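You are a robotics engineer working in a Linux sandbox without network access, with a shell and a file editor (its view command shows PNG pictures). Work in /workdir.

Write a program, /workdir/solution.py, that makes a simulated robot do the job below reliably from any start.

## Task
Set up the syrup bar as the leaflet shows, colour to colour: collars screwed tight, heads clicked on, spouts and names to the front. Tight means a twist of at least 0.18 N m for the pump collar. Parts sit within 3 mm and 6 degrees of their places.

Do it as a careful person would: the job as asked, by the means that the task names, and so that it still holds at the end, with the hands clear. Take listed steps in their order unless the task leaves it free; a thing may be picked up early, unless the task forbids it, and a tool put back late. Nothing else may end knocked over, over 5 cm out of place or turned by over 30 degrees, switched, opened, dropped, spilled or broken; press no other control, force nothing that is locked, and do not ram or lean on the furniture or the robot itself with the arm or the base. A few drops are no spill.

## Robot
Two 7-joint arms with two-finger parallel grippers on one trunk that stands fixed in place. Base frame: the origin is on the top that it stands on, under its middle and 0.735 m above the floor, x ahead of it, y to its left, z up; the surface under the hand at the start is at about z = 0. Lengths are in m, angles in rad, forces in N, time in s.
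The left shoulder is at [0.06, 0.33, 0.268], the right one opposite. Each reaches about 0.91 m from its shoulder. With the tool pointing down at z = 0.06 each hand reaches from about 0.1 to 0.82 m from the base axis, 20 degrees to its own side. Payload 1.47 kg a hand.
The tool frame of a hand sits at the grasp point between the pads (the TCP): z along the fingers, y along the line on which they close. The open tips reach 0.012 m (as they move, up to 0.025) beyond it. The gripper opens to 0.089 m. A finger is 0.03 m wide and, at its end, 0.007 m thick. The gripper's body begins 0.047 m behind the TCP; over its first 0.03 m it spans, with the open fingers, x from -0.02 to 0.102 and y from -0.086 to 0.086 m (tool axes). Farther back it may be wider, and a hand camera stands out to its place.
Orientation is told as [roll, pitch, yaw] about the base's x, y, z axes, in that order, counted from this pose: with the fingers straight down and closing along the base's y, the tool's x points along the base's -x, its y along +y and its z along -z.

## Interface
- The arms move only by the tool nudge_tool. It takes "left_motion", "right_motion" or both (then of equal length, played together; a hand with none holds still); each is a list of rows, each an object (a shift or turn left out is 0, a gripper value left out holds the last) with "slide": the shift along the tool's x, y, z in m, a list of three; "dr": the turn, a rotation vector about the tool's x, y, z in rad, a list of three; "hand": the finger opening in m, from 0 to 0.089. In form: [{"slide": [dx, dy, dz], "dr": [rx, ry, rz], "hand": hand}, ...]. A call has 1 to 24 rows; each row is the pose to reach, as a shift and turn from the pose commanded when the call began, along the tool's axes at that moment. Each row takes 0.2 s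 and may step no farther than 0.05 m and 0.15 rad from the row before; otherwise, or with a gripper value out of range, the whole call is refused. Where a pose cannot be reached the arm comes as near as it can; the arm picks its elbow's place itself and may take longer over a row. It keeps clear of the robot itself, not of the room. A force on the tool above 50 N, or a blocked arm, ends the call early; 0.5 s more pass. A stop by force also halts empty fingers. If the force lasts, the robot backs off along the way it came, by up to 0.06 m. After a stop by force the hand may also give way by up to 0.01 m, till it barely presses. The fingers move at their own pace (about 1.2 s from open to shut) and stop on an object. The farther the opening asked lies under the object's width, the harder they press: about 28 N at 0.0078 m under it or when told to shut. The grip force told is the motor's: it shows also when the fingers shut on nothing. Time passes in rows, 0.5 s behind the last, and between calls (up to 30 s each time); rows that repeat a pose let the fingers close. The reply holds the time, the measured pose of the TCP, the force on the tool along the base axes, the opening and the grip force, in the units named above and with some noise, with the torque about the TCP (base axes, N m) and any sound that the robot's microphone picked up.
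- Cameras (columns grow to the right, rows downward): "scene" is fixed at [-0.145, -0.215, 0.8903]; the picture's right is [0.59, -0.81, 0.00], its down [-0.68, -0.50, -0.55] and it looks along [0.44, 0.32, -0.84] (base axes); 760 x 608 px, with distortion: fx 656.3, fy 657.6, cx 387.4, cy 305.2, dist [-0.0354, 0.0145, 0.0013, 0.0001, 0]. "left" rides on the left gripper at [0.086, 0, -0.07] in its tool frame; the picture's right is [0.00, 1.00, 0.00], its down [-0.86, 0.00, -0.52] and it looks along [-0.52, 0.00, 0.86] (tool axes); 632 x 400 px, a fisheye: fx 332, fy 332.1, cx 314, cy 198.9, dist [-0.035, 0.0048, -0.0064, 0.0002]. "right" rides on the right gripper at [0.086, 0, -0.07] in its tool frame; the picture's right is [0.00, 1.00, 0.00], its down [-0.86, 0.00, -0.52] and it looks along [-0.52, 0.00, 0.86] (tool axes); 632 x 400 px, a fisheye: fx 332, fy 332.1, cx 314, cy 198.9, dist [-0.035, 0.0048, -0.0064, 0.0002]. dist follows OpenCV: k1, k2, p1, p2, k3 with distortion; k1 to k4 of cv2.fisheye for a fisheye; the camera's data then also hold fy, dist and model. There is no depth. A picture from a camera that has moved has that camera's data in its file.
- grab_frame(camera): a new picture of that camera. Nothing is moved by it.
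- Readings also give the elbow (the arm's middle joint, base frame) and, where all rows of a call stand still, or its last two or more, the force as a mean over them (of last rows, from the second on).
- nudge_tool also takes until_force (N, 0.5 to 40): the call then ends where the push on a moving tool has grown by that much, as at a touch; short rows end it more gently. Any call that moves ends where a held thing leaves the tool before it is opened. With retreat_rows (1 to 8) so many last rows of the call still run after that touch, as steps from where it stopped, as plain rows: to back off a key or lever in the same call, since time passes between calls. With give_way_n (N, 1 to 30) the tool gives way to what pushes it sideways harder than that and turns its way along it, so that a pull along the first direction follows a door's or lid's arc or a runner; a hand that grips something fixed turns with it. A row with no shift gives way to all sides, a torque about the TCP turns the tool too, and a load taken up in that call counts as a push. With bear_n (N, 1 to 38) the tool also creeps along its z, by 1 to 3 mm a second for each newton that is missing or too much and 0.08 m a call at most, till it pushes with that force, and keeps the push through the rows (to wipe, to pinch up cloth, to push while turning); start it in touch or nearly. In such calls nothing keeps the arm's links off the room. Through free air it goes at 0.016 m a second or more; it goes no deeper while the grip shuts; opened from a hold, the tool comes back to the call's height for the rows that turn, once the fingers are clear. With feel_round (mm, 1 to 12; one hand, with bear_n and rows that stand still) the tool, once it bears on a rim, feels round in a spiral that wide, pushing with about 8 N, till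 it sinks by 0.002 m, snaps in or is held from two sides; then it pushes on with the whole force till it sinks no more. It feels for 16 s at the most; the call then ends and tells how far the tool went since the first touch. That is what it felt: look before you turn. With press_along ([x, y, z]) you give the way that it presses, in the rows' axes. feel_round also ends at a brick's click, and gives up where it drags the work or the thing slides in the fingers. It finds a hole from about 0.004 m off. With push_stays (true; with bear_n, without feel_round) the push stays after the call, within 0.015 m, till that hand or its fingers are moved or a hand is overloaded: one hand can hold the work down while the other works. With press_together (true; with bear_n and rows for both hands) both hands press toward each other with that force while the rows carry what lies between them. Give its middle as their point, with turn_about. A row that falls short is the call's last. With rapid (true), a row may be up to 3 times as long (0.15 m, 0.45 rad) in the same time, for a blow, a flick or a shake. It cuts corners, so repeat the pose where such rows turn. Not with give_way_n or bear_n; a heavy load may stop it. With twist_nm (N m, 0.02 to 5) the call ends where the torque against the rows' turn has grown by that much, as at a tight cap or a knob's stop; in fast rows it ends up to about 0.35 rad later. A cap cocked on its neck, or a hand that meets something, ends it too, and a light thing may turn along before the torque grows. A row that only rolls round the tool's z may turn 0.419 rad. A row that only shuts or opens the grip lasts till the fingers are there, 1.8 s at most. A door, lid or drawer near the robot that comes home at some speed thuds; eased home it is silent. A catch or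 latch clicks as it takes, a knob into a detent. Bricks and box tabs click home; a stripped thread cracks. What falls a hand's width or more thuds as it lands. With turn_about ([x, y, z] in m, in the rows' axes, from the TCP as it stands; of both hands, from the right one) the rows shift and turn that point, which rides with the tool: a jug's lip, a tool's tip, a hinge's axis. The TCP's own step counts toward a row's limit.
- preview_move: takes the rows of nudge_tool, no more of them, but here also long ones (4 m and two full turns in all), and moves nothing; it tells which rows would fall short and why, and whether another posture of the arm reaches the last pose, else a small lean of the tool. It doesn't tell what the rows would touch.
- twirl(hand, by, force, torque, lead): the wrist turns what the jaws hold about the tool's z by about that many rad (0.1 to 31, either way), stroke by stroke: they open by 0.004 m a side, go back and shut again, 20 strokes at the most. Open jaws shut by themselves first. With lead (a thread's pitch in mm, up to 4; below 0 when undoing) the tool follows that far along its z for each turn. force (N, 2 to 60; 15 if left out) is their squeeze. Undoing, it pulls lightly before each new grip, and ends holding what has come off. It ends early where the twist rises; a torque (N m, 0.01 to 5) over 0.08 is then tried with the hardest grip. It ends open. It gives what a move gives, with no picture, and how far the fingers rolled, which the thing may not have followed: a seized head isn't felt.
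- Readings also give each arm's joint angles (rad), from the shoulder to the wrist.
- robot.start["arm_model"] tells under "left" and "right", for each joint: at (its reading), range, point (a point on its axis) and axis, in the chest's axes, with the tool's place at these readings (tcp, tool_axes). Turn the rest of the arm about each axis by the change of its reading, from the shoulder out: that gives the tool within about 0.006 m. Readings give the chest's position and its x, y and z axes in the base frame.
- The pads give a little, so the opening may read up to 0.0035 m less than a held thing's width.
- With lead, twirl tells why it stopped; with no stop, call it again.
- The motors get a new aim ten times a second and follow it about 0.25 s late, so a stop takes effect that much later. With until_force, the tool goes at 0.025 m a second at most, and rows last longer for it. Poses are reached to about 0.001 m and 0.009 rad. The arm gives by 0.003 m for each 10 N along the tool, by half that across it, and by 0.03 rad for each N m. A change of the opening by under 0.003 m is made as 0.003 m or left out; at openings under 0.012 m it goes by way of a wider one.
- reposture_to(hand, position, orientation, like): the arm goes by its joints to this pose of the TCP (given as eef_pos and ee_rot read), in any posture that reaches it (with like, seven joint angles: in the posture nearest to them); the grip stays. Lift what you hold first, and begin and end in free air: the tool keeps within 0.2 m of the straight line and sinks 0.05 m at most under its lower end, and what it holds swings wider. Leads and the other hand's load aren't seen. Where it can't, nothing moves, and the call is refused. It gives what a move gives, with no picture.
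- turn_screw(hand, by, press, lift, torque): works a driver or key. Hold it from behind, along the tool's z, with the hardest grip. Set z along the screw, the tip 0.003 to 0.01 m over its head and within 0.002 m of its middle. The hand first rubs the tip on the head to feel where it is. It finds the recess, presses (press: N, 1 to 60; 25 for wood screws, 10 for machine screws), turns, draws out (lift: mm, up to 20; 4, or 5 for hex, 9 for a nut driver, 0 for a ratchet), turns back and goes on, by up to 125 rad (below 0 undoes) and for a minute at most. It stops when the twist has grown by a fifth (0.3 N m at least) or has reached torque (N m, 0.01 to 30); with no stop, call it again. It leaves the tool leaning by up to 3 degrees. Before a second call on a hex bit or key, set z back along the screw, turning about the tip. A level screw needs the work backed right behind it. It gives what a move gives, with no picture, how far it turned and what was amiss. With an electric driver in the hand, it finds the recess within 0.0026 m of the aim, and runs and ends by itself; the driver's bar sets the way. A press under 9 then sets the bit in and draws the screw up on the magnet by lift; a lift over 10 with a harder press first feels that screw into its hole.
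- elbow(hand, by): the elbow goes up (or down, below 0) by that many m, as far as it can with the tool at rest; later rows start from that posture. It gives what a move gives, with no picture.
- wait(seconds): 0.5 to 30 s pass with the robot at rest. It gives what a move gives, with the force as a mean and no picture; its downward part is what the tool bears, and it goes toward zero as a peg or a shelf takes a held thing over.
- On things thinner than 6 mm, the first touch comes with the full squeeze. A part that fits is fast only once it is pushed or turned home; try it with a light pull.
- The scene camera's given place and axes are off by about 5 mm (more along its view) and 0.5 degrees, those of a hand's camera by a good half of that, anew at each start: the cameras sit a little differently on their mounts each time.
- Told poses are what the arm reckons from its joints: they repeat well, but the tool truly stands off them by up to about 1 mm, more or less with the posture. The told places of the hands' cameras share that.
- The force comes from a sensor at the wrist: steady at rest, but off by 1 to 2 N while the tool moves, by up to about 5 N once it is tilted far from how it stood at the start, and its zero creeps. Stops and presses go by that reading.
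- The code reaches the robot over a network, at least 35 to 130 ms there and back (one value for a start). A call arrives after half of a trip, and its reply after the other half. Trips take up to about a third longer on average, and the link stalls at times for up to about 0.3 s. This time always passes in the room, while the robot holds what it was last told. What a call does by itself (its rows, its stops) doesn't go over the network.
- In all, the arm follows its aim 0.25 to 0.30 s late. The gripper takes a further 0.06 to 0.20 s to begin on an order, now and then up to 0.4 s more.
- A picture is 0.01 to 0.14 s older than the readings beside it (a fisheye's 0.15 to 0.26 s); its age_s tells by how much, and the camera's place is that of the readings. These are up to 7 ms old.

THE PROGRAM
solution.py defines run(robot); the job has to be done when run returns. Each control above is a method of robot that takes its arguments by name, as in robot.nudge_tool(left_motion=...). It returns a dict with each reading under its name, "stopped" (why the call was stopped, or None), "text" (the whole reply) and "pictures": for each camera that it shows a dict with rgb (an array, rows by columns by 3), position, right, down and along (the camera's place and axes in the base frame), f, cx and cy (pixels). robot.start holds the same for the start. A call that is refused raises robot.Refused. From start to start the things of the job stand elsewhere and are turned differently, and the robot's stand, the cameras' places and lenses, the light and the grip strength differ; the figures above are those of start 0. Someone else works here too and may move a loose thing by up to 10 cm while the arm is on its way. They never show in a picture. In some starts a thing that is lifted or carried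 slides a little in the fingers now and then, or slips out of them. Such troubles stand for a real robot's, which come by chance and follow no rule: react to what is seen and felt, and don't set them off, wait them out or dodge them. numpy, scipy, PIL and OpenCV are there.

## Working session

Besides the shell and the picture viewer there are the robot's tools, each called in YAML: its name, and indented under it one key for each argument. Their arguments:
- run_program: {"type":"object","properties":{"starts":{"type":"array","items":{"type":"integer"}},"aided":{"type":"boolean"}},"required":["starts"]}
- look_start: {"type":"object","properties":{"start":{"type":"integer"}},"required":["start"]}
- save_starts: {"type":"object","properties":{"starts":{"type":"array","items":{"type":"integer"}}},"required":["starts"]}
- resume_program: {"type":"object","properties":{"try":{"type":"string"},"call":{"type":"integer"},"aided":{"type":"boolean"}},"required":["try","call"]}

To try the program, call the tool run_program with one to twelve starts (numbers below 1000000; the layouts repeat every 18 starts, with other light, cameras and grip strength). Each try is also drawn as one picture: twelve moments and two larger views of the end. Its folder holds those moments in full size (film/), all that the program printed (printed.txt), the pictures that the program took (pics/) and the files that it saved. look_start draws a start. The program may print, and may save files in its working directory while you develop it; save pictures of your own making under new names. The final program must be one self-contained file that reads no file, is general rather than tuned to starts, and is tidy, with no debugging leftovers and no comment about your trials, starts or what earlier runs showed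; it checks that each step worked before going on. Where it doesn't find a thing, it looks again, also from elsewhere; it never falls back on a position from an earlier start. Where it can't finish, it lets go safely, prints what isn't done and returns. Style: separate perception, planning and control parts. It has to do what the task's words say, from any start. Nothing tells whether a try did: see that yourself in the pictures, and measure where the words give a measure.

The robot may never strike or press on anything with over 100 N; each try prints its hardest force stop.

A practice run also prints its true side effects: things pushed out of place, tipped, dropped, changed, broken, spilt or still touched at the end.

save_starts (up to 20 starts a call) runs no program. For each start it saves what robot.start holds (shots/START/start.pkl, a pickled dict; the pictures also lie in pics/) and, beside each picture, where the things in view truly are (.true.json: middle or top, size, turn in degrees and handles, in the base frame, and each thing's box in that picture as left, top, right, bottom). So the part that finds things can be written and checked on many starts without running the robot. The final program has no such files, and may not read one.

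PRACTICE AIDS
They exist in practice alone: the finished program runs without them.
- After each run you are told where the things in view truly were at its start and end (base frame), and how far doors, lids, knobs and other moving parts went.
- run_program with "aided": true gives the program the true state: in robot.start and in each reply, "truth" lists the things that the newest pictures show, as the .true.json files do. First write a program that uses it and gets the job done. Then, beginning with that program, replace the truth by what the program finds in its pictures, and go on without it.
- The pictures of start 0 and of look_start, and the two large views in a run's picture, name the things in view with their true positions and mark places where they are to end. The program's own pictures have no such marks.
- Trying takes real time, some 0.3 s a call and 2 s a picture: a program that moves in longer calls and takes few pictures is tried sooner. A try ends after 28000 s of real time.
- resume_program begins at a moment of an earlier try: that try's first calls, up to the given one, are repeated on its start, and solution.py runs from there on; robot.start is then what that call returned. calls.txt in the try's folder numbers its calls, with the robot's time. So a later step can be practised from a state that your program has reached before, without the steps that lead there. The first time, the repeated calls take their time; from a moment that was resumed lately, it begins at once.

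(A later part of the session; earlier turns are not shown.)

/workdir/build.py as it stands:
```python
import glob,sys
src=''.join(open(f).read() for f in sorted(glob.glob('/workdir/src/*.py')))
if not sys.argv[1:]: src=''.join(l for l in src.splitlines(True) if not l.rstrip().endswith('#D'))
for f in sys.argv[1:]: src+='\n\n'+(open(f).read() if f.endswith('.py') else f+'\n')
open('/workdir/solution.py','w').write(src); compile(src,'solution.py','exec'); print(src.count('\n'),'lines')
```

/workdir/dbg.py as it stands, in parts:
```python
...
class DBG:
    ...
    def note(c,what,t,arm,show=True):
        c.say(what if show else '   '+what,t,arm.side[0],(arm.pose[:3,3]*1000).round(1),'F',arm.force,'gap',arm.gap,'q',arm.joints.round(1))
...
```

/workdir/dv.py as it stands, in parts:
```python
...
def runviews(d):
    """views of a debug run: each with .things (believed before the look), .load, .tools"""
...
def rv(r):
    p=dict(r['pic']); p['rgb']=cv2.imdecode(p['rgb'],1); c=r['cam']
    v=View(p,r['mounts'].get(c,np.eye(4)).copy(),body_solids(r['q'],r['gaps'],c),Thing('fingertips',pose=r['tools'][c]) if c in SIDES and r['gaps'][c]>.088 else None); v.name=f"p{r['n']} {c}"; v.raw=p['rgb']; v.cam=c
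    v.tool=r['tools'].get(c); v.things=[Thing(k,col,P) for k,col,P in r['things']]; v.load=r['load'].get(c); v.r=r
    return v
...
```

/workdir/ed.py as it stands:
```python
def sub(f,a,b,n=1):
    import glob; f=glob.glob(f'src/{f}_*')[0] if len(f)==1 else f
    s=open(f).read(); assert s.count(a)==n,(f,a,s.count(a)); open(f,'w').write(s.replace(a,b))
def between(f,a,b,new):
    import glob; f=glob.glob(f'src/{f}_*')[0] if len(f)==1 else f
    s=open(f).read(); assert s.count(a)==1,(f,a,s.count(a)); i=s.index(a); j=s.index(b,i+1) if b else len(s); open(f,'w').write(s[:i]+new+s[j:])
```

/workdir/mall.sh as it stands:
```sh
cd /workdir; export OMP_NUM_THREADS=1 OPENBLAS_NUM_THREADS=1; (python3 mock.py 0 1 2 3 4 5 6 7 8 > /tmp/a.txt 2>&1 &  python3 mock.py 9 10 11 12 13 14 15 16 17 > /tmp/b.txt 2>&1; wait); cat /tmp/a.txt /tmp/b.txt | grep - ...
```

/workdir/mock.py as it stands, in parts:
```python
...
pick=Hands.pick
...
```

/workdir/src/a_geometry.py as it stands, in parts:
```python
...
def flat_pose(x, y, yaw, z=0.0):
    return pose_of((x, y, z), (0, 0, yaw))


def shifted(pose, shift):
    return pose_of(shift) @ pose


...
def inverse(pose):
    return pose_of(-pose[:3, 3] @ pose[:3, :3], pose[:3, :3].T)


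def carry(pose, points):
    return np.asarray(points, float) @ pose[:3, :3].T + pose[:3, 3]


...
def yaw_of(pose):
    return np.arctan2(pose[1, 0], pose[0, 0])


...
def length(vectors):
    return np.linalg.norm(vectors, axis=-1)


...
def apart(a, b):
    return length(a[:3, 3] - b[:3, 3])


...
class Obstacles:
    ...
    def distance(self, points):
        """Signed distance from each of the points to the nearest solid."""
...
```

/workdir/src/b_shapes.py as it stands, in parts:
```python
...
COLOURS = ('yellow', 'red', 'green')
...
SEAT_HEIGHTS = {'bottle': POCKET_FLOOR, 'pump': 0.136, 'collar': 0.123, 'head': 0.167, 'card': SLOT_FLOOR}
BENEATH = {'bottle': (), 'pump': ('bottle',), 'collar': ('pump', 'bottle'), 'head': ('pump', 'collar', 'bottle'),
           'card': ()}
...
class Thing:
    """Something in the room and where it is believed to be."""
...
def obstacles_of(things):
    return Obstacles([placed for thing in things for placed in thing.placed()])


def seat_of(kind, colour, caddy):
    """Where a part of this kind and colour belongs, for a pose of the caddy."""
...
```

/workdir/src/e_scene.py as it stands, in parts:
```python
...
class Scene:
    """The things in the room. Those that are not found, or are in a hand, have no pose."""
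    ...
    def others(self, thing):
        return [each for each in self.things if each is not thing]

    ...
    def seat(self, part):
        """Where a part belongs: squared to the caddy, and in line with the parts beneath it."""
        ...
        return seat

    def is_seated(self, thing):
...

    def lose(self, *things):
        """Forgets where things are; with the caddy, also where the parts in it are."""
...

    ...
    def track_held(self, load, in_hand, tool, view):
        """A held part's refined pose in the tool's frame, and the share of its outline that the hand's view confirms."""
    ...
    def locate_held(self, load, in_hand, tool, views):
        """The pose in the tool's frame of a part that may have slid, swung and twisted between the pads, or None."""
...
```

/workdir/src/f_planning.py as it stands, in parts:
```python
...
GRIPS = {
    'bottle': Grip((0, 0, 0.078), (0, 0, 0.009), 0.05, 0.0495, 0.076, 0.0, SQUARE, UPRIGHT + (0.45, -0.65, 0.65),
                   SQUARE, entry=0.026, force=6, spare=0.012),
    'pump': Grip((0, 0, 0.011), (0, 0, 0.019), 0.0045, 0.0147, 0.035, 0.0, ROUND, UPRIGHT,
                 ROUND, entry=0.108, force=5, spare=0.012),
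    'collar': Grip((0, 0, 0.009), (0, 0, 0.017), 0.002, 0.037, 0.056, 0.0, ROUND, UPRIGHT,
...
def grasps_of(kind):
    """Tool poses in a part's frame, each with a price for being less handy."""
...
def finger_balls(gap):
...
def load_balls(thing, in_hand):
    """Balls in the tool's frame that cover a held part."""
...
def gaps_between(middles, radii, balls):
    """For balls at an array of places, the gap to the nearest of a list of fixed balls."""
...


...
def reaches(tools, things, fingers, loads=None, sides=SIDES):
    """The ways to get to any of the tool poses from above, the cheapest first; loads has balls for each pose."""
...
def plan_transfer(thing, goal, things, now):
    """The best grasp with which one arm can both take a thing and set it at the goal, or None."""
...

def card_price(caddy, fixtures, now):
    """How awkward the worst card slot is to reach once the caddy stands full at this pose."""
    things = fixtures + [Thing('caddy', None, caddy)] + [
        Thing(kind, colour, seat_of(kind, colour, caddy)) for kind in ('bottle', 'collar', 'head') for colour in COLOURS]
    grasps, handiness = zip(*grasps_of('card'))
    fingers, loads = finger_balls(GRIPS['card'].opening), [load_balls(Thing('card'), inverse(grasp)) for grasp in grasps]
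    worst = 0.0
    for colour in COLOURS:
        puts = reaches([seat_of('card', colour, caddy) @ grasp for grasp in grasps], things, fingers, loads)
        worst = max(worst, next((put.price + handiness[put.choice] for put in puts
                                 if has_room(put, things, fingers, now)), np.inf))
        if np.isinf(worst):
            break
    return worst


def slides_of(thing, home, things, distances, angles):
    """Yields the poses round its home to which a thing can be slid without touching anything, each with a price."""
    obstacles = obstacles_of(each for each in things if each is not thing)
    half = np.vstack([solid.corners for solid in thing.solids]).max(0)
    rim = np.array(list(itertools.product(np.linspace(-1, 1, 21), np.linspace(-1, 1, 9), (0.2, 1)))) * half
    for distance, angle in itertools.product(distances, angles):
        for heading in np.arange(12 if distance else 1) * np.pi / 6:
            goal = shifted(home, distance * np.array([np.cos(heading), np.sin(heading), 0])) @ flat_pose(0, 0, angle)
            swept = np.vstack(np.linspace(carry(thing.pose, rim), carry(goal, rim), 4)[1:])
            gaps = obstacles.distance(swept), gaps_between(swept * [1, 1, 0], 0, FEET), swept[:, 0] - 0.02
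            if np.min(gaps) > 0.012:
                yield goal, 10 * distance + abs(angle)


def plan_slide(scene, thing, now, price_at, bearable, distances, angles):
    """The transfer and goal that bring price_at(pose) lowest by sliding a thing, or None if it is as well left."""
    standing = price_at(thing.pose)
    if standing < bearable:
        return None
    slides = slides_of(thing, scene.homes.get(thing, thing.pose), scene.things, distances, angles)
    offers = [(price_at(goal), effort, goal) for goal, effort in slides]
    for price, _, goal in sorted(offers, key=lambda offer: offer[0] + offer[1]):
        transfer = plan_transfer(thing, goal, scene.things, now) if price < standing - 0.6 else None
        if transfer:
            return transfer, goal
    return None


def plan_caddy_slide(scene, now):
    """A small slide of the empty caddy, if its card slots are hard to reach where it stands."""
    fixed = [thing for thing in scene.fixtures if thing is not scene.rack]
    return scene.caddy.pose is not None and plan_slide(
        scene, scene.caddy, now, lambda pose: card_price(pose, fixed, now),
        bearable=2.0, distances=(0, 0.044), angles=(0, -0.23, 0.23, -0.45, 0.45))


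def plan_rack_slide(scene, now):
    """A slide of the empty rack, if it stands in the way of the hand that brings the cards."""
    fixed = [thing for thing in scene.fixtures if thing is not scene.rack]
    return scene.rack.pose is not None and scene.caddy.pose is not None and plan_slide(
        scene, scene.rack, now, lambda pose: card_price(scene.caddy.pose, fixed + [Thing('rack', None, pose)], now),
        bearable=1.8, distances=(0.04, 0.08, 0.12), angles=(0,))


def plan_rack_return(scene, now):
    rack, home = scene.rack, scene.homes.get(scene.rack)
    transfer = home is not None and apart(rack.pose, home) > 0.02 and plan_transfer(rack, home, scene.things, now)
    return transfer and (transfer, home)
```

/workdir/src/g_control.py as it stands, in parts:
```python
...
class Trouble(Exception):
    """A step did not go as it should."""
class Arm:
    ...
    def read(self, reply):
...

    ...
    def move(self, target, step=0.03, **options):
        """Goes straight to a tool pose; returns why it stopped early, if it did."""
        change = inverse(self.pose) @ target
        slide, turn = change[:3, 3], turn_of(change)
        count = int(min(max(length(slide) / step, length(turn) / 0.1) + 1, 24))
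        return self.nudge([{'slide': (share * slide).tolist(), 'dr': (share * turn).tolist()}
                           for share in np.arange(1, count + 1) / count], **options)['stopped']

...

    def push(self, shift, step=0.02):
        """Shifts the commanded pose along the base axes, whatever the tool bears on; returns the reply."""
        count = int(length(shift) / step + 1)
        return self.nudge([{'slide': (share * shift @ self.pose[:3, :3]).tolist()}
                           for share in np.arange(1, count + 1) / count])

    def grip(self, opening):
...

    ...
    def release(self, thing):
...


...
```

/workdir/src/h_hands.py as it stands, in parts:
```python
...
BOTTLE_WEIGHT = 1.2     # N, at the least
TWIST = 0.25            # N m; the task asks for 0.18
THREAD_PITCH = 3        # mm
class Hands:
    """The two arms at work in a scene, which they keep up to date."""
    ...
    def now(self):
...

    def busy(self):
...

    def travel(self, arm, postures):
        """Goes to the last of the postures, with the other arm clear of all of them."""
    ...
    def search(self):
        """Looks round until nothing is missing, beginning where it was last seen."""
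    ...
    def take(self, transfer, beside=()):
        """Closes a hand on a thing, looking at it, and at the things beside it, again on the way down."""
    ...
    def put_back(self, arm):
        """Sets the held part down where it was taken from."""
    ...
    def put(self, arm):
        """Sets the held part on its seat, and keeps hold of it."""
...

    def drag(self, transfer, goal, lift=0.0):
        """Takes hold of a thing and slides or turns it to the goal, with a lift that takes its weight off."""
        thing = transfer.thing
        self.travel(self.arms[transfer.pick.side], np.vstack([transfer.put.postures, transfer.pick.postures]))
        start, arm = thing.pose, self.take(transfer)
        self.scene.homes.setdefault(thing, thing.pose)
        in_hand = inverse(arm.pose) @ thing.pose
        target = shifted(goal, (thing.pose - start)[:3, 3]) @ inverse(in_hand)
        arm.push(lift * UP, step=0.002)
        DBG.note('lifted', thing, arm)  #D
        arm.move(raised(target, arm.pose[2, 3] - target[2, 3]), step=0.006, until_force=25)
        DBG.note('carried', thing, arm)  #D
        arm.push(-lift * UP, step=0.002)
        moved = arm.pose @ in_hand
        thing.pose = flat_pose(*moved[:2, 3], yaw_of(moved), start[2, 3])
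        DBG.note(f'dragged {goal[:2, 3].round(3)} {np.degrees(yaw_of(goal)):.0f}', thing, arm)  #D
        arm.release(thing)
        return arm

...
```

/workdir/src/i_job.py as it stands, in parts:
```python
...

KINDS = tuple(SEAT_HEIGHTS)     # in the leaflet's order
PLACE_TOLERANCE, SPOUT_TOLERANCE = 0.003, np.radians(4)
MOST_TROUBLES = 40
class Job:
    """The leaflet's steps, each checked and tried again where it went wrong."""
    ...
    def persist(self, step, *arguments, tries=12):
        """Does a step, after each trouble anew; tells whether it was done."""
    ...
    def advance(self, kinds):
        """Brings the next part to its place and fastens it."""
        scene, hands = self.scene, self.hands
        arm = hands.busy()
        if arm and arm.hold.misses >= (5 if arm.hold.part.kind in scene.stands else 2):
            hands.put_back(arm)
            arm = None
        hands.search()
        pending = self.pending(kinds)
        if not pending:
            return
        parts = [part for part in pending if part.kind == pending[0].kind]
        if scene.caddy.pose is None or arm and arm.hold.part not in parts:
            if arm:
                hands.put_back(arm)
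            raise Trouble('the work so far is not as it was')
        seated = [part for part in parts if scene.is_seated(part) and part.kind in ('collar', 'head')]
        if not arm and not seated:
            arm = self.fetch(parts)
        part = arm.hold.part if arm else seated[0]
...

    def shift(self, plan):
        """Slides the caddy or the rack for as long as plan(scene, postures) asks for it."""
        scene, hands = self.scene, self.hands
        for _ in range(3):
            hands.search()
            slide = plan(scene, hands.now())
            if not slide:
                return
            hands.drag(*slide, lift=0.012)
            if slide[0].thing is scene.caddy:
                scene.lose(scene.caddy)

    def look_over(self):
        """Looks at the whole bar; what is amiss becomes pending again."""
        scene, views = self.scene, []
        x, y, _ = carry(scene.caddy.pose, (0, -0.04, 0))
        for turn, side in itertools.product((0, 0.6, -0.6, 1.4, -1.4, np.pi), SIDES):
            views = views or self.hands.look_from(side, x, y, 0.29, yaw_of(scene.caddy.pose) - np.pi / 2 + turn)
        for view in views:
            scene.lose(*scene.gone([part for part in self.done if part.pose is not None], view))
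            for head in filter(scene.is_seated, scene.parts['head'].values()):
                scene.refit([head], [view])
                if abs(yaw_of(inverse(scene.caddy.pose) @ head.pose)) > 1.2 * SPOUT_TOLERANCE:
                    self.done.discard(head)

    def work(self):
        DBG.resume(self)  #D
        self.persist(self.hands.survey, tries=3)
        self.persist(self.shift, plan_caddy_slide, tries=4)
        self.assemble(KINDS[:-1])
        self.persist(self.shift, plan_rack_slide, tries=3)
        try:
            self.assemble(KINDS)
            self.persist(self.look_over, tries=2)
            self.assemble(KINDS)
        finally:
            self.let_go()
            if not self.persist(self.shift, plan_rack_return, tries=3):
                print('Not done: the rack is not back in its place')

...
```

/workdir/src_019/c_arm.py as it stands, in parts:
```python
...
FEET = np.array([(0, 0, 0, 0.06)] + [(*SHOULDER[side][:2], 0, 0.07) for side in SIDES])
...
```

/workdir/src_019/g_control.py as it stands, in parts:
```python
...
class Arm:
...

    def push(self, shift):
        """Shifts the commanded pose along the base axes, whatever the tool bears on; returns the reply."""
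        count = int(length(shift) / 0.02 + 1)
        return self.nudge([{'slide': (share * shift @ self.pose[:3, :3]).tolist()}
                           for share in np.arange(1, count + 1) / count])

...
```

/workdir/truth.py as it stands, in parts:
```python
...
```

```bash
cd /workdir; cat > exp2.py <<'E'
DBG.STOP=6
def _assemble(self,kinds):
    S=self.scene; H=self.hands; c=S.caddy
    print('price',card_price(c.pose,[t for t in S.fixtures if t is not S.rack],H.now()))
    if apart(S.homes.get(c,c.pose),flat_pose(.26,.15,0))<.012:
        for goal,_ in slides_of(c,S.homes.get(c,c.pose),S.things,(.075,),(0,)):
            tr=plan_transfer(c,goal,S.things,H.now())
            if tr: H.drag(tr,goal,.012); break
    raise Trouble('stop')
Job.assemble=_assemble
E
python3 build.py dbg.py exp2.py
```

```text
1971 lines
```

run_program:
  starts: [144,149,151,158]
  aided: true

```text
start 144: the program ran to its end; ended at 140 s after 67 calls; force stops 0; side effects: none; picture: runs/022_start144/film.png
truly, at the start (base frame, m): syrup caddy middle [0.276, 0.207, 0.02], turned 170.0 degrees; yellow syrup bottle middle [0.182, 0.338, 0.061], turned 73.0 degrees; yellow syrup pump middle [0.493, 0.362, 0.088], turned -88.0 degrees; yellow name card middle [0.436, -0.086, 0.028], turned -86.0 degrees; red syrup bottle middle [0.255, 0.513, 0.061], turned 59.0 degrees; red syrup pump middle [0.489, 0.486, 0.088], turned -88.0 degrees; red name card middle [0.441, -0.166, 0.028], turned -86.0 degrees; green syrup bottle middle [0.32, 0.335, 0.061], turned 160.0 degrees; green syrup pump middle [0.491, 0.424, 0.088], turned -88.0 degrees; green name card middle [0.431, -0.006, 0.028], turned -86.0 degrees; pump collar middle [0.238, 0.072, 0.009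], turned -92.0 degrees; yellow pump head middle [0.338, -0.161, 0.012], turned -68.0 degrees; pump collar middle [0.173, -0.076, 0.009], turned 101.0 degrees; red pump head middle [0.354, 0.066, 0.012], turned 37.0 degrees; pump collar middle [0.205, -0.183, 0.009], turned -81.0 degrees; green pump head middle [0.314, -0.033, 0.012], turned -76.0 degrees
truly, at the end (base frame, m): syrup caddy middle [0.322, 0.205, 0.02], turned 170.0 degrees; yellow syrup bottle middle [0.182, 0.338, 0.061], turned 73.0 degrees; yellow syrup pump middle [0.493, 0.362, 0.088], turned -88.0 degrees; yellow name card middle [0.436, -0.086, 0.028], turned -86.0 degrees; red syrup bottle middle [0.255, 0.513, 0.061], turned 59.0 degrees; red syrup pump middle [0.489, 0.486, 0.088], turned -88.0 degrees; red name card middle [0.441, -0.166, 0.028], turned -86.0 degrees; green syrup bottle middle [0.32, 0.335, 0.061], turned 160.0 degrees; green syrup pump middle [0.491, 0.424, 0.088], turned -88.0 degrees; green name card middle [0.431, -0.006, 0.028], turned -86.0 degrees; pump collar middle [0.238, 0.072, 0.009], turned -92.0 degrees; yellow pump head middle [0.338, -0.161, 0.012], turned -68.0 degrees; pump collar middle [0.173, -0.076, 0.009], turned 101.0 degrees; red pump head middle [0.354, 0.066, 0.012], turned 37.0 degrees; pump collar middle [0.205, -0.183, 0.009], turned -81.0 degrees; green pump head middle [0.314, -0.033, 0.012], turned -76.0 degrees
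price 1.1361418283998284
Giving up: stop
Not done: yellow bottle, red bottle, green bottle, yellow pump, red pump, green pump, yellow collar, red collar, green collar, yellow head, red head, green head, yellow card, red card, green card
done 0 pictures 19 cpu 41

start 149: the program ran to its end; ended at 186 s after 94 calls; force stops 0; side effects: none; picture: runs/022_start149/film.png
truly, at the start (base frame, m): syrup caddy middle [0.262, 0.148, 0.02], turned 169.0 degrees; yellow syrup bottle middle [0.266, 0.473, 0.061], turned -173.0 degrees; yellow syrup pump middle [0.401, 0.292, 0.088], turned -64.0 degrees; yellow name card middle [0.474, -0.219, 0.028], turned -111.0 degrees; red syrup bottle middle [0.383, 0.509, 0.061], turned 25.0 degrees; red syrup pump middle [0.348, 0.404, 0.088], turned -64.0 degrees; red name card middle [0.445, -0.293, 0.028], turned -111.0 degrees; green syrup bottle middle [0.163, -0.051, 0.061], turned -8.0 degrees; green syrup pump middle [0.375, 0.348, 0.088], turned -64.0 degrees; green name card middle [0.503, -0.144, 0.028], turned -111.0 degrees; pump collar middle [0.312, -0.097, 0.009], turned -99.0 degrees; yellow pump head middle [0.284, -0.236, 0.012], turned -80.0 degrees; pump collar middle [0.172, -0.143, 0.009], turned -40.0 degrees; red pump head middle [0.382, -0.011, 0.012], turned 177.0 degrees; pump collar middle [0.17, -0.221, 0.009], turned -125.0 degrees; green pump head middle [0.292, -0.165, 0.012], turned -94.0 degrees
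truly, at the end (base frame, m): syrup caddy middle [0.192, 0.147, 0.02], turned 169.0 degrees; yellow syrup bottle middle [0.266, 0.473, 0.061], turned -173.0 degrees; yellow syrup pump middle [0.401, 0.292, 0.088], turned -64.0 degrees; red syrup bottle middle [0.383, 0.509, 0.061], turned 25.0 degrees; red syrup pump middle [0.348, 0.404, 0.088], turned -64.0 degrees; green syrup bottle middle [0.163, -0.051, 0.061], turned -8.0 degrees; green syrup pump middle [0.375, 0.348, 0.088], turned -64.0 degrees; green name card middle [0.503, -0.144, 0.028], turned -111.0 degrees; pump collar middle [0.312, -0.097, 0.009], turned -99.0 degrees; yellow pump head middle [0.284, -0.236, 0.012], turned -80.0 degrees; pump collar middle [0.172, -0.143, 0.009], turned -40.0 degrees; red pump head middle [0.382, -0.011, 0.012], turned 177.0 degrees; pump collar middle [0.17, -0.221, 0.009], turned -125.0 degrees; green pump head middle [0.292, -0.165, 0.012], turned -94.0 degrees; pump rack middle [0.375, 0.348, 0.06], turned -64.0 degrees; leaflet middle [0.558, 0.14, 0.133], turned -94.0 degrees
price 0.7284760777259635
Giving up: stop
Not done: yellow bottle, red bottle, green bottle, yellow pump, red pump, green pump, yellow collar, red collar, green collar, yellow head, red head, green head, yellow card, red card, green card
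done 0 pictures 22 cpu 46

start 151: the program ran to its end; ended at 136 s after 67 calls; force stops 0; side effects: none; picture: runs/022_start151/film.png
truly, at the start (base frame, m): syrup caddy middle [0.232, 0.178, 0.02], turned -172.0 degrees; yellow syrup bottle middle [0.068, 0.465, 0.061], turned 132.0 degrees; yellow syrup pump middle [0.403, 0.315, 0.088], turned -94.0 degrees; yellow name card middle [0.395, -0.065, 0.028], turned -91.0 degrees; red syrup bottle middle [0.277, 0.338, 0.061], turned -45.0 degrees; red syrup pump middle [0.412, 0.439, 0.088], turned -94.0 degrees; red name card middle [0.395, -0.145, 0.028], turned -91.0 degrees; green syrup bottle middle [0.348, 0.609, 0.061], turned -79.0 degrees; green syrup pump middle [0.408, 0.377, 0.088], turned -94.0 degrees; green name card middle [0.396, 0.015, 0.028], turned -91.0 degrees; pump collar middle [0.213, 0.052, 0.009], turned -113.0 degrees; yellow pump head middle [0.178, -0.181, 0.012], turned -89.0 degrees; pump collar middle [0.205, -0.044, 0.009], turned -80.0 degrees; red pump head middle [0.307, 0.013, 0.012], turned -107.0 degrees; pump collar middle [0.133, -0.044, 0.009], turned -79.0 degrees; green pump head middle [0.317, -0.125, 0.012], turned -108.0 degrees
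truly, at the end (base frame, m): syrup caddy middle [0.145, 0.174, 0.02], turned -171.0 degrees; yellow syrup bottle middle [0.068, 0.465, 0.061], turned 132.0 degrees; yellow syrup pump middle [0.403, 0.315, 0.088], turned -94.0 degrees; yellow name card middle [0.395, -0.065, 0.028], turned -91.0 degrees; red syrup bottle middle [0.277, 0.338, 0.061], turned -45.0 degrees; red syrup pump middle [0.412, 0.439, 0.088], turned -94.0 degrees; red name card middle [0.395, -0.145, 0.028], turned -91.0 degrees; green syrup bottle middle [0.348, 0.609, 0.061], turned -79.0 degrees; green syrup pump middle [0.408, 0.377, 0.088], turned -94.0 degrees; green name card middle [0.396, 0.015, 0.028], turned -91.0 degrees; pump collar middle [0.213, 0.052, 0.009], turned -113.0 degrees; yellow pump head middle [0.178, -0.181, 0.012], turned -89.0 degrees; pump collar middle [0.205, -0.044, 0.009], turned -80.0 degrees; red pump head middle [0.307, 0.013, 0.012], turned -107.0 degrees; pump collar middle [0.133, -0.044, 0.009], turned -79.0 degrees; green pump head middle [0.317, -0.125, 0.012], turned -108.0 degrees
Trouble: not where it was: caddy
price inf
Giving up: stop
Not done: yellow bottle, red bottle, green bottle, yellow pump, red pump, green pump, yellow collar, red collar, green collar, yellow head, red head, green head, yellow card, red card, green card
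done 0 pictures 18 cpu 41

start 158: the program ran to its end; ended at 146 s after 70 calls; force stops 0; side effects: none; picture: runs/022_start158/film.png
truly, at the start (base frame, m): syrup caddy middle [0.313, 0.18, 0.02], turned 126.0 degrees; yellow syrup bottle middle [0.223, 0.363, 0.061], turned -1.0 degrees; yellow syrup pump middle [0.368, 0.392, 0.088], turned -85.0 degrees; yellow name card middle [0.421, -0.127, 0.028], turned -87.0 degrees; red syrup bottle middle [0.119, 0.173, 0.061], turned -153.0 degrees; red syrup pump middle [0.357, 0.515, 0.088], turned -85.0 degrees; red name card middle [0.425, -0.207, 0.028], turned -87.0 degrees; green syrup bottle middle [0.271, 0.586, 0.061], turned 128.0 degrees; green syrup pump middle [0.362, 0.454, 0.088], turned -85.0 degrees; green name card middle [0.418, -0.047, 0.028], turned -87.0 degrees; pump collar middle [0.118, 0.09, 0.009], turned -101.0 degrees; yellow pump head middle [0.348, -0.164, 0.012], turned 127.0 degrees; pump collar middle [0.203, -0.091, 0.009], turned -75.0 degrees; red pump head middle [0.181, -0.012, 0.012], turned -170.0 degrees; pump collar middle [0.271, -0.208, 0.009], turned -118.0 degrees; green pump head middle [0.276, -0.059, 0.012], turned -67.0 degrees
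truly, at the end (base frame, m): syrup caddy middle [0.292, 0.141, 0.02], turned 101.0 degrees; yellow syrup bottle middle [0.223, 0.363, 0.061], turned -1.0 degrees; yellow syrup pump middle [0.368, 0.392, 0.088], turned -85.0 degrees; yellow name card middle [0.421, -0.127, 0.028], turned -87.0 degrees; red syrup bottle middle [0.119, 0.173, 0.061], turned -153.0 degrees; red syrup pump middle [0.357, 0.515, 0.088], turned -85.0 degrees; red name card middle [0.425, -0.207, 0.028], turned -87.0 degrees; green syrup bottle middle [0.271, 0.586, 0.061], turned 128.0 degrees; green syrup pump middle [0.362, 0.454, 0.088], turned -85.0 degrees; green name card middle [0.418, -0.047, 0.028], turned -87.0 degrees; pump collar middle [0.118, 0.09, 0.009], turned -101.0 degrees; yellow pump head middle [0.348, -0.164, 0.012], turned 127.0 degrees; pump collar middle [0.203, -0.091, 0.009], turned -75.0 degrees; red pump head middle [0.181, -0.012, 0.012], turned -170.0 degrees; pump collar middle [0.271, -0.208, 0.009], turned -118.0 degrees; green pump head middle [0.276, -0.059, 0.012], turned -67.0 degrees
price 0.5000060828082884
Giving up: stop
Not done: yellow bottle, red bottle, green bottle, yellow pump, red pump, green pump, yellow collar, red collar, green collar, yellow head, red head, green head, yellow card, red card, green card
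done 0 pictures 19 cpu 40
```

```bash
cd /workdir; for s in 144 149 151 158; do ./lg 022_start$s; echo; done
```

```text
 63 p13 survey [] [array([ 2.4, 4.9, -3.2]), array([-2.5, 0.1, 0. ])]
 102 p14 fit caddy 0.69/0.62 [275.5 206.1 0. ] 170.1 0.0 err [-0.5 -0.9 0. ] true 170.0 0
 110 p15 fit caddy 0.72/0.69 [275.5 206.5 0. ] 170.2 0.0 err [-0.5 -0.5 0. ] true 170.0 0
 114 p16 fit caddy 0.66/0.68 [275.5 206.6 0. ] 170.2 0.0 err [-0.5 -0.4 0. ] true 170.0 0
 117 p16 took caddy l [284.9 237.9 44. ] F [-0.5 0.6 0.4] gap 0.0493
 119 p16 MOVED syrup caddy [0.276, 0.207, 0.02] -> [0.273, 0.209, 0.022] 170.0 2
 119 p16 lifted caddy l [282.7 239.1 48.2] F [ -0.6 0. -22.9] gap 0.0493
 122 p16 MOVED syrup caddy [0.273, 0.209, 0.022] -> [0.321, 0.205, 0.031] 170.0 1
 122 p16 carried caddy l [331.1 236.8 56.1] F [ -0.8 0. -22.3] gap 0.0493
 124 p16 MOVED syrup caddy [0.321, 0.205, 0.031] -> [0.322, 0.205, 0.02] 170.0 0
 124 p16 dragged [0.319 0.207] 170 caddy l [331.4 236.8 45. ] F [ -0.6 0.9 -19.3] gap 0.0493
 136 p18 found caddy [0.57 1.96] [321.8 204.8 0. ] 0 err [-0.2 -0.2 0. ] true 170.0 0

 61 p13 survey [] [array([ 4.1, 2.4, -1.4]), array([-0.3, -0.6, 3.4])]
 99 p14 fit caddy 0.72/0.83 [261.3 146.2 -0. ] 168.7 0.0 err [-0.7 -1.8 -0. ] true 169.0 0
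 107 p15 fit caddy 0.74/0.70 [261.1 146.5 -0. ] 168.7 0.0 err [-0.9 -1.5 -0. ] true 169.0 0
 111 p16 fit caddy 0.66/0.55 [261. 146.7 -0. ] 168.7 0.0 err [-1. -1.3 -0. ] true 169.0 0
 113 p16 took caddy r [266.9 179.3 42.3] F [-0.6 2.4 3. ] gap 0.0492
 115 p16 MOVED syrup caddy [0.262, 0.148, 0.02] -> [0.261, 0.144, 0.02] 169.0 0
 115 p16 lifted caddy r [266.4 175.1 43.5] F [ 1.7 4.3 -15.7] gap 0.0492
 117 p16 MOVED syrup caddy [0.261, 0.144, 0.02] -> [0.242, 0.11, 0.021] 169.0 1
 117 p16 carried caddy r [246.1 141.3 45.8] F [ 2.8 3.4 -13.5] gap 0.0492
 119 p16 dragged [0.239 0.108] 169 caddy r [246.3 142. 43.8] F [-0.5 -5.7 4.3] gap 0.0487
 142 p18 found caddy [0.58 2. ] [241.2 109.1 0. ] 0 err [-0.8 -0.9 0. ] true 169.0 0
 156 p19 fit caddy 0.76/0.83 [241. 108.2 0. ] 169.2 0.0 err [-1. -1.8 0. ] true 169.0 0
 164 p20 fit caddy 0.72/0.69 [241. 108.6 0. ] 169.0 0.0 err [-1. -1.4 0. ] true 169.0 0
 168 p21 fit caddy 0.62/0.55 [241. 108.9 0. ] 169.1 0.0 err [-1. -1.1 0. ] true 169.0 0
 171 p21 took caddy r [247.9 141.1 42. ] F [2.8 2.6 0.7] gap 0.0492
 173 p21 MOVED syrup caddy [0.242, 0.11, 0.021] -> [0.24, 0.106, 0.021] 169.0 1
 173 p21 lifted caddy r [246. 137.1 43.9] F [ 2.8 1.6 -13.7] gap 0.0492
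 176 p21 MOVED syrup caddy [0.24, 0.106, 0.021] -> [0.192, 0.147, 0.02] 169.0 0
 176 p21 carried caddy r [196.6 178.5 47.4] F [ 5. -5.3 -9.6] gap 0.0492
 178 p21 dragged [0.186 0.147] 169 caddy r [196.6 178.8 47.3] F [ 1.2 -17. 10.7] gap 0.0492

 63 p13 survey [] [array([-0.7, 2.8, 2.8]), array([-0.5, -0.8, 4. ])]
 100 p14 fit caddy 0.74/0.83 [233.1 177.6 0. ] -172.4 0.0 err [ 1.1 -0.4 0. ] true -172.0 0
 107 p14 MOVED syrup caddy [0.232, 0.178, 0.02] -> [0.145, 0.174, 0.02] -171.0 0
 108 p15 fit caddy 0.03/0.69 [233.1 177.5 0. ] -172.3 0.0 err [88.1 3.5 0. ] true -171.0 0
 108 p15 TROUBLE not where it was: caddy
 132 p17 found caddy [0.44 1.71] [146.4 174.3 0. ] 0 err [1.4 0.3 0. ] true -171.0 0

 63 p13 survey [] [array([ 0. , -1.4, -1.9]), array([ 1.4, -2.4, -3.4])]
 102 p14 fit caddy 0.74/0.88 [312.5 178.7 0. ] 126.2 0.0 err [-0.5 -1.3 0. ] true 126.0 0
 111 p15 fit caddy 0.69/0.73 [312.5 178.9 0. ] 126.1 0.0 err [-0.5 -1.1 0. ] true 126.0 0
 115 p16 fit caddy 0.56/0.59 [312.4 179.1 0. ] 126.1 0.0 err [-0.6 -0.9 0. ] true 126.0 0
 117 p16 took caddy l [339.4 198.6 42.2] F [ 2.5 2. -0.1] gap 0.0491
 119 p16 lifted caddy l [337.4 198.7 45.7] F [ 0. 0.1 -22.8] gap 0.0491
 122 p16 MOVED syrup caddy [0.313, 0.18, 0.02] -> [0.292, 0.142, 0.031] 101.0 1
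 122 p16 carried caddy l [323.6 147.9 53.6] F [ -0.2 -0.3 -22.8] gap 0.0491
 124 p16 MOVED syrup caddy [0.292, 0.142, 0.031] -> [0.292, 0.141, 0.02] 101.0 0
 124 p16 dragged [0.291 0.14 ] 100 caddy l [323.9 146.7 43.4] F [ -0.2 -0.8 -19.6] gap 0.0491
 142 p18 found caddy [0.6 1.6] [291.8 140.4 0. ] 0 err [-0.2 -0.6 0. ] true 101.0 0
```

```bash
cd /workdir; python3 - <<'E'
from ed import *
between('h',"    def drag(self","        arm.release(thing)",'''    def drag(self, transfer, goal):
        """Takes hold of a thing and slides or turns it to the goal without lifting it."""
        scene, thing = self.scene, transfer.thing
        self.travel(self.arms[transfer.pick.side], np.vstack([transfer.put.postures, transfer.pick.postures]))
        start, arm = thing.pose, self.take(transfer)
        scene.homes.setdefault(thing, thing.pose)
        in_hand = inverse(arm.pose) @ thing.pose
        feel = {'bear_n': CADDY_RELIEF, 'press_along': [0, 0, -1]} if thing is scene.caddy else {'until_force': 15}
        arm.move(shifted(goal, (thing.pose - start)[:3, 3]) @ inverse(in_hand), step=0.003, **feel)
        moved = arm.pose @ in_hand
        thing.pose = flat_pose(*moved[:2, 3], yaw_of(moved), start[2, 3])
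        DBG.note(f'dragged {goal[:2, 3].round(3)} {np.degrees(yaw_of(goal)):.0f}', thing, arm)  #D
''')
sub('h',"TWIST = 0.25 ","CADDY_RELIEF = 11       # N taken off the caddy's weight to slide it; it is too heavy to be lifted\nTWIST = 0.25 ")
sub('g',"    def push(self, shift, step=0.02):","    def push(self, shift):")
sub('g',"int(length(shift) / step + 1)","int(length(shift) / 0.02 + 1)")
sub('g',"count = int(min(max(length(slide) / step, length(turn) / 0.1) + 1, 24))","count = int(min(max(length(slide) / step, length(turn) / min(10 * step, 0.1)) + 1, 24))")
between('f',"def plan_caddy_slide","def plan_rack_slide",'''def plan_caddy_slide(scene, now):
    """A small slide of the empty caddy if its card slots are hard to reach, or a wider one if nothing else helps."""
    def price_at(pose):
        return card_price(pose, [thing for thing in scene.fixtures if thing is not scene.rack], now)

    return (plan_slide(scene, scene.caddy, now, price_at, 2.0, (0, 0.044), (0, -0.23, 0.23, -0.45, 0.45))
            or plan_slide(scene, scene.caddy, now, price_at, np.inf, (0.044, 0.09, 0.14), (0, -0.45, 0.45, -0.9, 0.9)))


''')
between('f',"def plan_rack_slide","def plan_rack_return",'''def plan_rack_slide(scene, now):
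    """A slide of the empty rack, if it stands in the way of the hand that brings the cards."""
    def price_at(pose):
        fixed = [thing for thing in scene.fixtures if thing is not scene.rack]
        return card_price(scene.caddy.pose, fixed + [Thing('rack', None, pose)], now)

    return plan_slide(scene, scene.rack, now, price_at, 1.8, (0.04, 0.08, 0.12, 0.17), (0,))


''')
sub('f',"""    standing = price_at(thing.pose)
    if standing < bearable:""","""    standing = 0.0 if thing.pose is None or scene.caddy.pose is None else price_at(thing.pose)
    if standing < bearable:""")
between('i',"    def shift(self, plan):","    def look_over",'''    def shift(self, plan):
        """Slides the caddy or the rack for as long as plan(scene, postures) asks for it."""
        scene, hands = self.scene, self.hands
        for _ in range(3):
            slide = plan(scene, hands.now())
            if not slide:
                return
            if hands.busy():
                hands.put_back(hands.busy())
            else:
                hands.drag(*slide)
                if slide[0].thing is scene.caddy:
                    scene.lose(scene.caddy)
            hands.search()

''')
sub('i',"        self.persist(self.shift, plan_caddy_slide, tries=4)\n","")
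sub('i',"""        hands.search()
        pending = self.pending(kinds)
""","""        hands.search()
        if not any(map(scene.is_seated, scene.loose)):
            self.shift(plan_caddy_slide)
        arm, pending = hands.busy(), self.pending(kinds)
""")
sub('i',"""            hands.put_back(arm)
            arm = None
        hands.search()""","""            hands.put_back(arm)
        hands.search()""")
E
cat > mockx.py <<'E'
SEED=int(os.environ.get('SEED',0)); _survey=Hands.survey
def survey2(j):
    _survey(j); S=j.scene; rng=np.random.default_rng(SEED*100+j.robot.n); msg=''
    for t in [S.caddy]+list(rng.permutation([t for t in S.loose if t.kind in('bottle','collar','head')])[:3]):
        ob=obstacles_of(S.others(t)); C=np.vstack([s.corners for s in t.solids]); lo,hi=C.min(0),C.max(0)
        rim=np.array(list(itertools.product(np.linspace(lo[0],hi[0],15),np.linspace(lo[1],hi[1],9),[.003,.012])))
        for _ in range(300):
            a=rng.uniform(0,7); d=rng.uniform(.05,.1); P=shifted(t.pose,(d*np.cos(a),d*np.sin(a),0)); w=carry(P,rim)
            if ob.distance(w).min()>.025 and gaps_between(w,0,FEET).min()>.03 and P[0,3]>.1: t.pose=P; msg+=f' {t} {P[:2,3]}'; break
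    j.robot.prices.append('') if 0 else 0; j.robot.warn.append(msg)
Hands.survey=survey2
E
SEED=1 timeout 570 bash mall.sh | cut -c1-230
```

```text
      2 0 drag rack 0.08 0.0
      1 0 done 15 time 850 calls 376 looks 100 cpu 13 [' caddy [0.36 0.21] green bottle [0.34 0.43] green head [ 0.28 -0.09] red bottle [0.17 0.46]'] 
      1 1 done 15 time 860 calls 388 looks 100 cpu 13 [' caddy [0.39 0.09] green head [ 0.33 -0.2 ] red collar [ 0.17 -0.17] yellow bottle [0.15 0.05]'] caL1.8
      2 2 drag rack 0.08 0.0
      1 2 done 15 time 951 calls 422 looks 100 cpu 18 [' yellow bottle [0.18 0.2 ] green bottle [0.11 0.09] green head [ 0.37 -0.14]'] 
      1 3 done 15 time 860 calls 388 looks 97 cpu 13 [' caddy [0.33 0.14] red collar [0.14 0.02] yellow bottle [0.23 0.35]'] 
      1 4 drag caddy 0.09 0.0
      1 4 done 15 time 906 calls 408 looks 99 cpu 17 [' caddy [0.21 0.2 ] red head [ 0.38 -0.06] red bottle [0.59 0.49] green collar [0.33 0.02]'] caR1.7 caR2.4
      1 5 drag caddy 0.0 0.23
      1 5 done 15 time 988 calls 445 looks 99 cpu 18 [' caddy [0.2 0.1] green head [ 0.4  -0.19] red bottle [0.35 0.55] red head [ 0.4  -0.07]'] caR1.8 caR2.8
      1 6 done 15 time 811 calls 368 looks 97 cpu 11 [' caddy [0.43 0.21] yellow collar [ 0.36 -0.18] green collar [0.12 0.03] yellow head [ 0.28 -0.21]'] 
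      1 7 drag caddy 0.044 0.9
      1 7 done 15 time 968 calls 441 looks 105 cpu 16 [' caddy [0.17 0.18] green bottle [0.41 0.63] yellow head [ 0.14 -0.17] green collar [0.14 0.04]'] boL1.9 caL1.9
      1 8 drag caddy 0.044 0.0
      1 8 done 15 time 940 calls 427 looks 102 cpu 15 [' caddy [0.2  0.14] red head [ 0.23 -0.01] green bottle [0.56 0.51] red collar [ 0.11 -0.16]'] boL1.6
      1 9 done 15 time 939 calls 419 looks 97 cpu 14 [' caddy [0.21 0.13] yellow bottle [0.44 0.08] red bottle [0.36 0.15] red head [ 0.16 -0.09]'] 
      2 10 drag rack 0.08 0.0
      1 10 done 15 time 880 calls 392 looks 100 cpu 14 [' caddy [0.34 0.26] yellow bottle [0.15 0.51] green head [ 0.38 -0.06] red head [0.28 0.12]'] 
      1 11 drag caddy 0.044 0.0
      2 11 drag rack 0.04 0.0
      1 11 done 15 time 999 calls 458 looks 108 cpu 21 [' caddy [0.24 0.17] red bottle [0.45 0.54] red collar [ 0.2  -0.12] yellow bottle [0.2  0.43]'] caR2.0 caL3.1
      1 12 done 15 time 886 calls 405 looks 100 cpu 13 [' caddy [0.27 0.11] yellow collar [ 0.12 -0.2 ] green bottle [0.19 0.38] yellow head [ 0.14 -0.14]'] 
      1 13 done 15 time 883 calls 401 looks 100 cpu 13 [' yellow head [ 0.3  -0.22] yellow collar [ 0.29 -0.29] yellow bottle [0.24 0.26]'] coL1.9
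      1 14 drag caddy 0.0 0.45
     12 Trouble: out of sight or reach: green head
      1 Giving up: the next part could not be fitted
      1 Not done: green head, yellow card, red card, green card
      1 14 done 11 time 794 calls 369 looks 95 cpu 16 [' caddy [0.3  0.11] red collar [ 0.12 -0.13] red bottle [0.14 0.23] yellow bottle [0.26 0.41]'] boR2.1
      1 15 done 15 time 876 calls 402 looks 100 cpu 23 [' caddy [0.26 0.21] green head [ 0.34 -0.14] red collar [ 0.14 -0.02] green collar [0.24 0.08]'] boL1.8
      1 16 done 15 time 813 calls 367 looks 94 cpu 12 [' caddy [0.4  0.15] yellow bottle [0.29 0.4 ] green head [ 0.22 -0.13] red head [ 0.34 -0.1 ]'] 
      1 17 drag caddy 0.0 0.45
      1 17 done 15 time 895 calls 404 looks 105 cpu 16 [' caddy [0.26 0.2 ] yellow bottle [0.17 0.46] yellow head [ 0.34 -0.09] red bottle [0.65 0.46]'] boL3.1
```

```bash
cd /workdir; cat > x.py <<'E'
exec(open('mock.py').read())
S=j.scene; now=j.hands.now(); print('caddy',S.caddy.pose[:2,3],np.degrees(yaw_of(S.caddy.pose)))
for part in j.pending()[:1]:
    part.pose=S.last_seen[part]; grip=GRIPS[part.kind]; things=S.others(part); fingers=finger_balls(grip.opening); grasps,h=zip(*grasps_of(part.kind)); loads=[load_balls(part,inverse(g)) for g in grasps]
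    print(part,part.pose[:2,3],'in caddy frame',(inverse(S.caddy.pose)@part.pose)[:2,3]*1000,np.degrees(yaw_of(inverse(S.caddy.pose)@part.pose)))
    for nm,pose in (('pick',part.pose),('put',S.seat(part))):
        rr=reaches([pose@g for g in grasps],things,fingers,loads)
        print('  ',nm,[(x.side[0],int(x.choice)//len(grip.leans),grip.leans[x.choice%len(grip.leans)],round(float(x.price),1)) for x in rr][:14])
E
SEED=1 python3 x.py 14 | tail -4; SEED=2 timeout 500 bash mall.sh | grep -v "done 15" | cut -c1-230
```

```text
caddy [0.3  0.11] 100.21689921911299
green head [ 0.29 -0.05] in caddy frame [-158.31   37.02] -167.216899219113
   pick []
   put [('l', 2, -0.45, 0.0), ('l', 2, -0.25, 0.0), ('l', 2, 0, 0.0), ('l', 0, -0.45, 0.0), ('l', 0, -0.25, 0.0), ('l', 4, -0.45, 0.0), ('l', 0, 0, 0.0), ('l', 4, -0.25, 0.0), ('l', 0, 0.25, 0.0), ('l', 4, 0, 0.0), ('l', 4, 0.25, 0.0), ('l', 3, -0.45, 0.0), ('r', 4, 0.25, 0.1), ('r', 0, 0.25, 0.1)]
      2 0 drag rack 0.04 0.0
      2 2 drag rack 0.08 0.0
      1 4 drag caddy 0.0 0.45
      1 7 drag caddy 0.09 0.9
      2 7 drag rack 0.04 0.0
      1 8 drag caddy 0.044 0.0
      2 10 drag rack 0.08 0.0
      1 11 drag caddy 0.044 0.45
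      2 11 drag rack 0.04 0.0
      1 12 drag caddy 0.044 0.0
     12 Trouble: out of sight or reach: red head
      1 Giving up: the next part could not be fitted
      1 Not done: red head, yellow card, red card, green card
      1 12 done 11 time 807 calls 382 looks 98 cpu 19 [' caddy [0.26 0.13] yellow head [ 0.17 -0.16] yellow collar [ 0.16 -0.1 ]'] 
      1 14 drag caddy 0.044 0.45
      1 17 drag caddy 0.0 0.45
```

```bash
cd /workdir; python3 - <<'E'
from ed import *
between('f',"def card_price(","def slides_of(",'''def fitting_price(part, caddy, fixtures, now):
    """How awkward a part is to fit as the last of its kind, with the caddy at this pose."""
    fitted = [Thing(kind, colour, seat_of(kind, colour, caddy)) for kind in KINDS[:KINDS.index(part.kind) + 1]
              for colour in COLOURS if (kind, colour) != (part.kind, part.colour)]
    things = [Thing('caddy', None, caddy), *fitted, *fixtures]
    transfer = plan_transfer(part, seat_of(part.kind, part.colour, caddy), things, now)
    return transfer.price if transfer else np.inf


''')
between('f',"def plan_slide(","def plan_rack_return",'''def plan_slide(scene, thing, now, price_at, distances, angles, bearable=2.3):
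    """The transfer and goal of the slide that makes the cards easiest to fit and hems in no other part, or None.

    price_at(part, pose) is how awkward a part is to fit with the slid thing at that pose.
    """
    waiting = [part for part in scene.loose[1:] if part.pose is not None and not scene.is_seated(part)]

    def card_price(pose):
        return max((price_at(part, pose) for part in waiting if part.kind == 'card'), default=0.0)

    def hems_in(pose):
        return any(np.isinf(price_at(part, pose)) for part in waiting if apart(part.pose, pose) < 0.25)

    if thing.pose is None or scene.caddy.pose is None:
        return None
    standing = np.inf if hems_in(thing.pose) else card_price(thing.pose)
    if standing < bearable:
        return None
    slides = slides_of(thing, scene.homes.get(thing, thing.pose), scene.things, distances, angles)
    offers = [(card_price(goal), effort, goal) for goal, effort in slides]
    for price, _, goal in sorted(offers, key=lambda offer: offer[0] + offer[1])[:16]:
        transfer = price < standing - 0.6 and plan_transfer(thing, goal, scene.things, now)
        if transfer and not hems_in(goal):
            return transfer, goal
    return None


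def plan_caddy_slide(scene, now):
    """A small slide of the empty caddy if its card slots are hard to reach, or a wider one if nothing else helps."""
    def price_at(part, pose):
        fixtures = [thing for thing in scene.fixtures if thing is not scene.rack or part.kind != 'card']
        return fitting_price(part, pose, fixtures, now)

    return (plan_slide(scene, scene.caddy, now, price_at, (0, 0.044), (0, -0.23, 0.23, -0.45, 0.45))
            or plan_slide(scene, scene.caddy, now, price_at, (0.044, 0.09, 0.14), (0, -0.45, 0.45, -0.9, 0.9), np.inf))


def plan_rack_slide(scene, now):
    """A slide of the empty rack, if it stands in the way of the hand that brings the cards."""
    def price_at(part, pose):
        fixtures = [Thing('rack', None, pose) if thing is scene.rack else thing for thing in scene.fixtures]
        return fitting_price(part, scene.caddy.pose, fixtures, now)

    return plan_slide(scene, scene.rack, now, price_at, (0.04, 0.08, 0.12, 0.17), (0,))


''')
sub('i',"KINDS = tuple(SEAT_HEIGHTS)     # in the leaflet's order\n","")
sub('b',"BENEATH = {","KINDS = tuple(SEAT_HEIGHTS)          # in the leaflet's order\nBENEATH = {")
E
mv mockx.py mockx_tele.py; timeout 570 bash mall.sh | cut -c1-230
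```

```text
      1 0 drag caddy 0.044 0.0
      1 0 done 15 time 865 calls 385 looks 99 cpu 22 [] 
      1 1 done 15 time 886 calls 401 looks 100 cpu 15 [] caR2.2
      2 2 drag rack 0.08 0.0
      1 2 done 15 time 924 calls 409 looks 100 cpu 25 [] 
      1 3 done 15 time 807 calls 363 looks 94 cpu 14 [] boL1.9
      1 4 drag caddy 0.044 0.0
      1 4 done 15 time 866 calls 392 looks 99 cpu 28 [] 
      1 5 drag caddy 0.0 0.45
      2 5 drag rack 0.04 0.0
      1 5 done 15 time 979 calls 444 looks 105 cpu 58 [] caL2.4
      1 6 done 15 time 790 calls 356 looks 94 cpu 14 [] 
      1 7 drag caddy 0.044 0.23
      2 7 drag rack 0.08 0.0
      1 7 done 15 time 957 calls 436 looks 108 cpu 42 [] caR3.0
      1 8 done 15 time 864 calls 390 looks 97 cpu 15 [] boL2.0
      1 9 done 15 time 893 calls 393 looks 94 cpu 16 [] 
      2 10 drag rack 0.12 0.0
      1 10 done 15 time 876 calls 390 looks 100 cpu 20 [] 
      1 11 drag caddy 0.0 0.45
      2 11 drag rack 0.08 0.0
      1 11 done 15 time 931 calls 424 looks 108 cpu 32 [] 
      1 12 done 15 time 858 calls 389 looks 97 cpu 16 [] boR1.6
      1 13 done 15 time 883 calls 401 looks 100 cpu 16 [] coL1.9
      1 14 drag caddy 0.044 0.0
      2 14 drag rack 0.04 0.0
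      1 14 done 15 time 954 calls 435 looks 108 cpu 31 [] 
      1 15 done 15 time 837 calls 384 looks 100 cpu 15 [] 
      1 16 done 15 time 815 calls 369 looks 94 cpu 14 [] 
      1 17 drag caddy 0.0 0.23
      1 17 done 15 time 870 calls 391 looks 102 cpu 25 [] 
```

```bash
cd /workdir; cp mockx_tele.py mockx.py; for s in 1 2; do SEED=$s timeout 280 bash mall.sh | grep -v "done 15\|drag rack" | cut -c1-230; done
```

```text
      1 4 drag caddy 0.09 0.0
      1 5 drag caddy 0.044 0.0
      1 7 drag caddy 0.09 0.9
      1 11 drag caddy 0.044 0.45
      1 14 drag caddy 0.044 0.45
      1 17 drag caddy 0.0 0.45
      1 4 drag caddy 0.0 0.23
      1 7 drag caddy 0.14 0.9
      1 11 drag caddy 0.044 0.45
      1 14 drag caddy 0.044 0.0
      1 17 drag caddy 0.044 0.45
```

```bash
cd /workdir; rm mockx.py; python3 - <<'E'
from ed import *
sub('f',"""        fixtures = [thing for thing in scene.fixtures if thing is not scene.rack or part.kind != 'card']
        return fitting_price(part, pose, fixtures, now)
""","""        price = fitting_price(part, pose, scene.fixtures, now)
        if part.kind != 'card' or price < 2:
            return price
        without_rack = [thing for thing in scene.fixtures if thing is not scene.rack]
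        return min(price, 0.7 + fitting_price(part, pose, without_rack, now))
""")
E
export OMP_NUM_THREADS=1 OPENBLAS_NUM_THREADS=1; (python3 mock.py 0 2 4 5 7 >/tmp/a.txt 2>&1 & python3 mock.py 10 11 14 17 > /tmp/b.txt 2>&1; wait); cat /tmp/a.txt /tmp/b.txt | grep -v "set up"
cat > x.py <<'E'
from dv import *
R=runviews('019_start131'); r=R[61]; v=rv(r); S=Scene()
for t,(_,c,P) in zip(S.things,r['things']): t.pose=P
k,c,ih=r['load']['left']; p=S.parts[k][c]
print('agreement',S.track_held(p,ih,v.tool,v)[1]); v=rv(r)
n=S.locate_held(p,ih,v.tool,[v]); print(ih[:3,3]*1000, None if n is None else carry(n,(0,0,-.032))*1000); v=rv(r); print(S.track_held(p,n,v.tool,v)[1])
E
python3 x.py; python3 build.py dbg.py 'DBG.STOP=16'
```

```text
0 drag caddy 0.044 0.0
0 done 15 time 865 calls 385 looks 99 cpu 23 [] 
2 drag rack 0.08 0.0
2 drag rack 0.08 0.0
2 done 15 time 924 calls 409 looks 100 cpu 25 [] 
4 drag caddy 0.044 0.0
4 done 15 time 866 calls 392 looks 99 cpu 31 [] 
5 drag caddy 0.0 0.45
5 drag rack 0.04 0.0
5 drag rack 0.04 0.0
5 done 15 time 979 calls 444 looks 105 cpu 68 [] caL2.4
7 drag caddy 0.044 0.23
7 drag rack 0.08 0.0
7 drag rack 0.08 0.0
7 done 15 time 957 calls 436 looks 108 cpu 45 [] caR3.0
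10 drag rack 0.12 0.0
10 drag rack 0.12 0.0
10 done 15 time 876 calls 390 looks 100 cpu 20 [] 
11 drag caddy 0.0 0.45
11 drag rack 0.08 0.0
11 drag rack 0.08 0.0
11 done 15 time 931 calls 424 looks 108 cpu 37 [] 
14 drag caddy 0.044 0.0
14 done 15 time 888 calls 397 looks 99 cpu 23 [] 
17 drag caddy 0.0 0.23
17 done 15 time 870 calls 391 looks 102 cpu 24 [] 
agreement 0.12195121951219512
[-0.61 -0.   30.2 ] [ 4.76  0.16 74.92]
0.7
1974 lines
```

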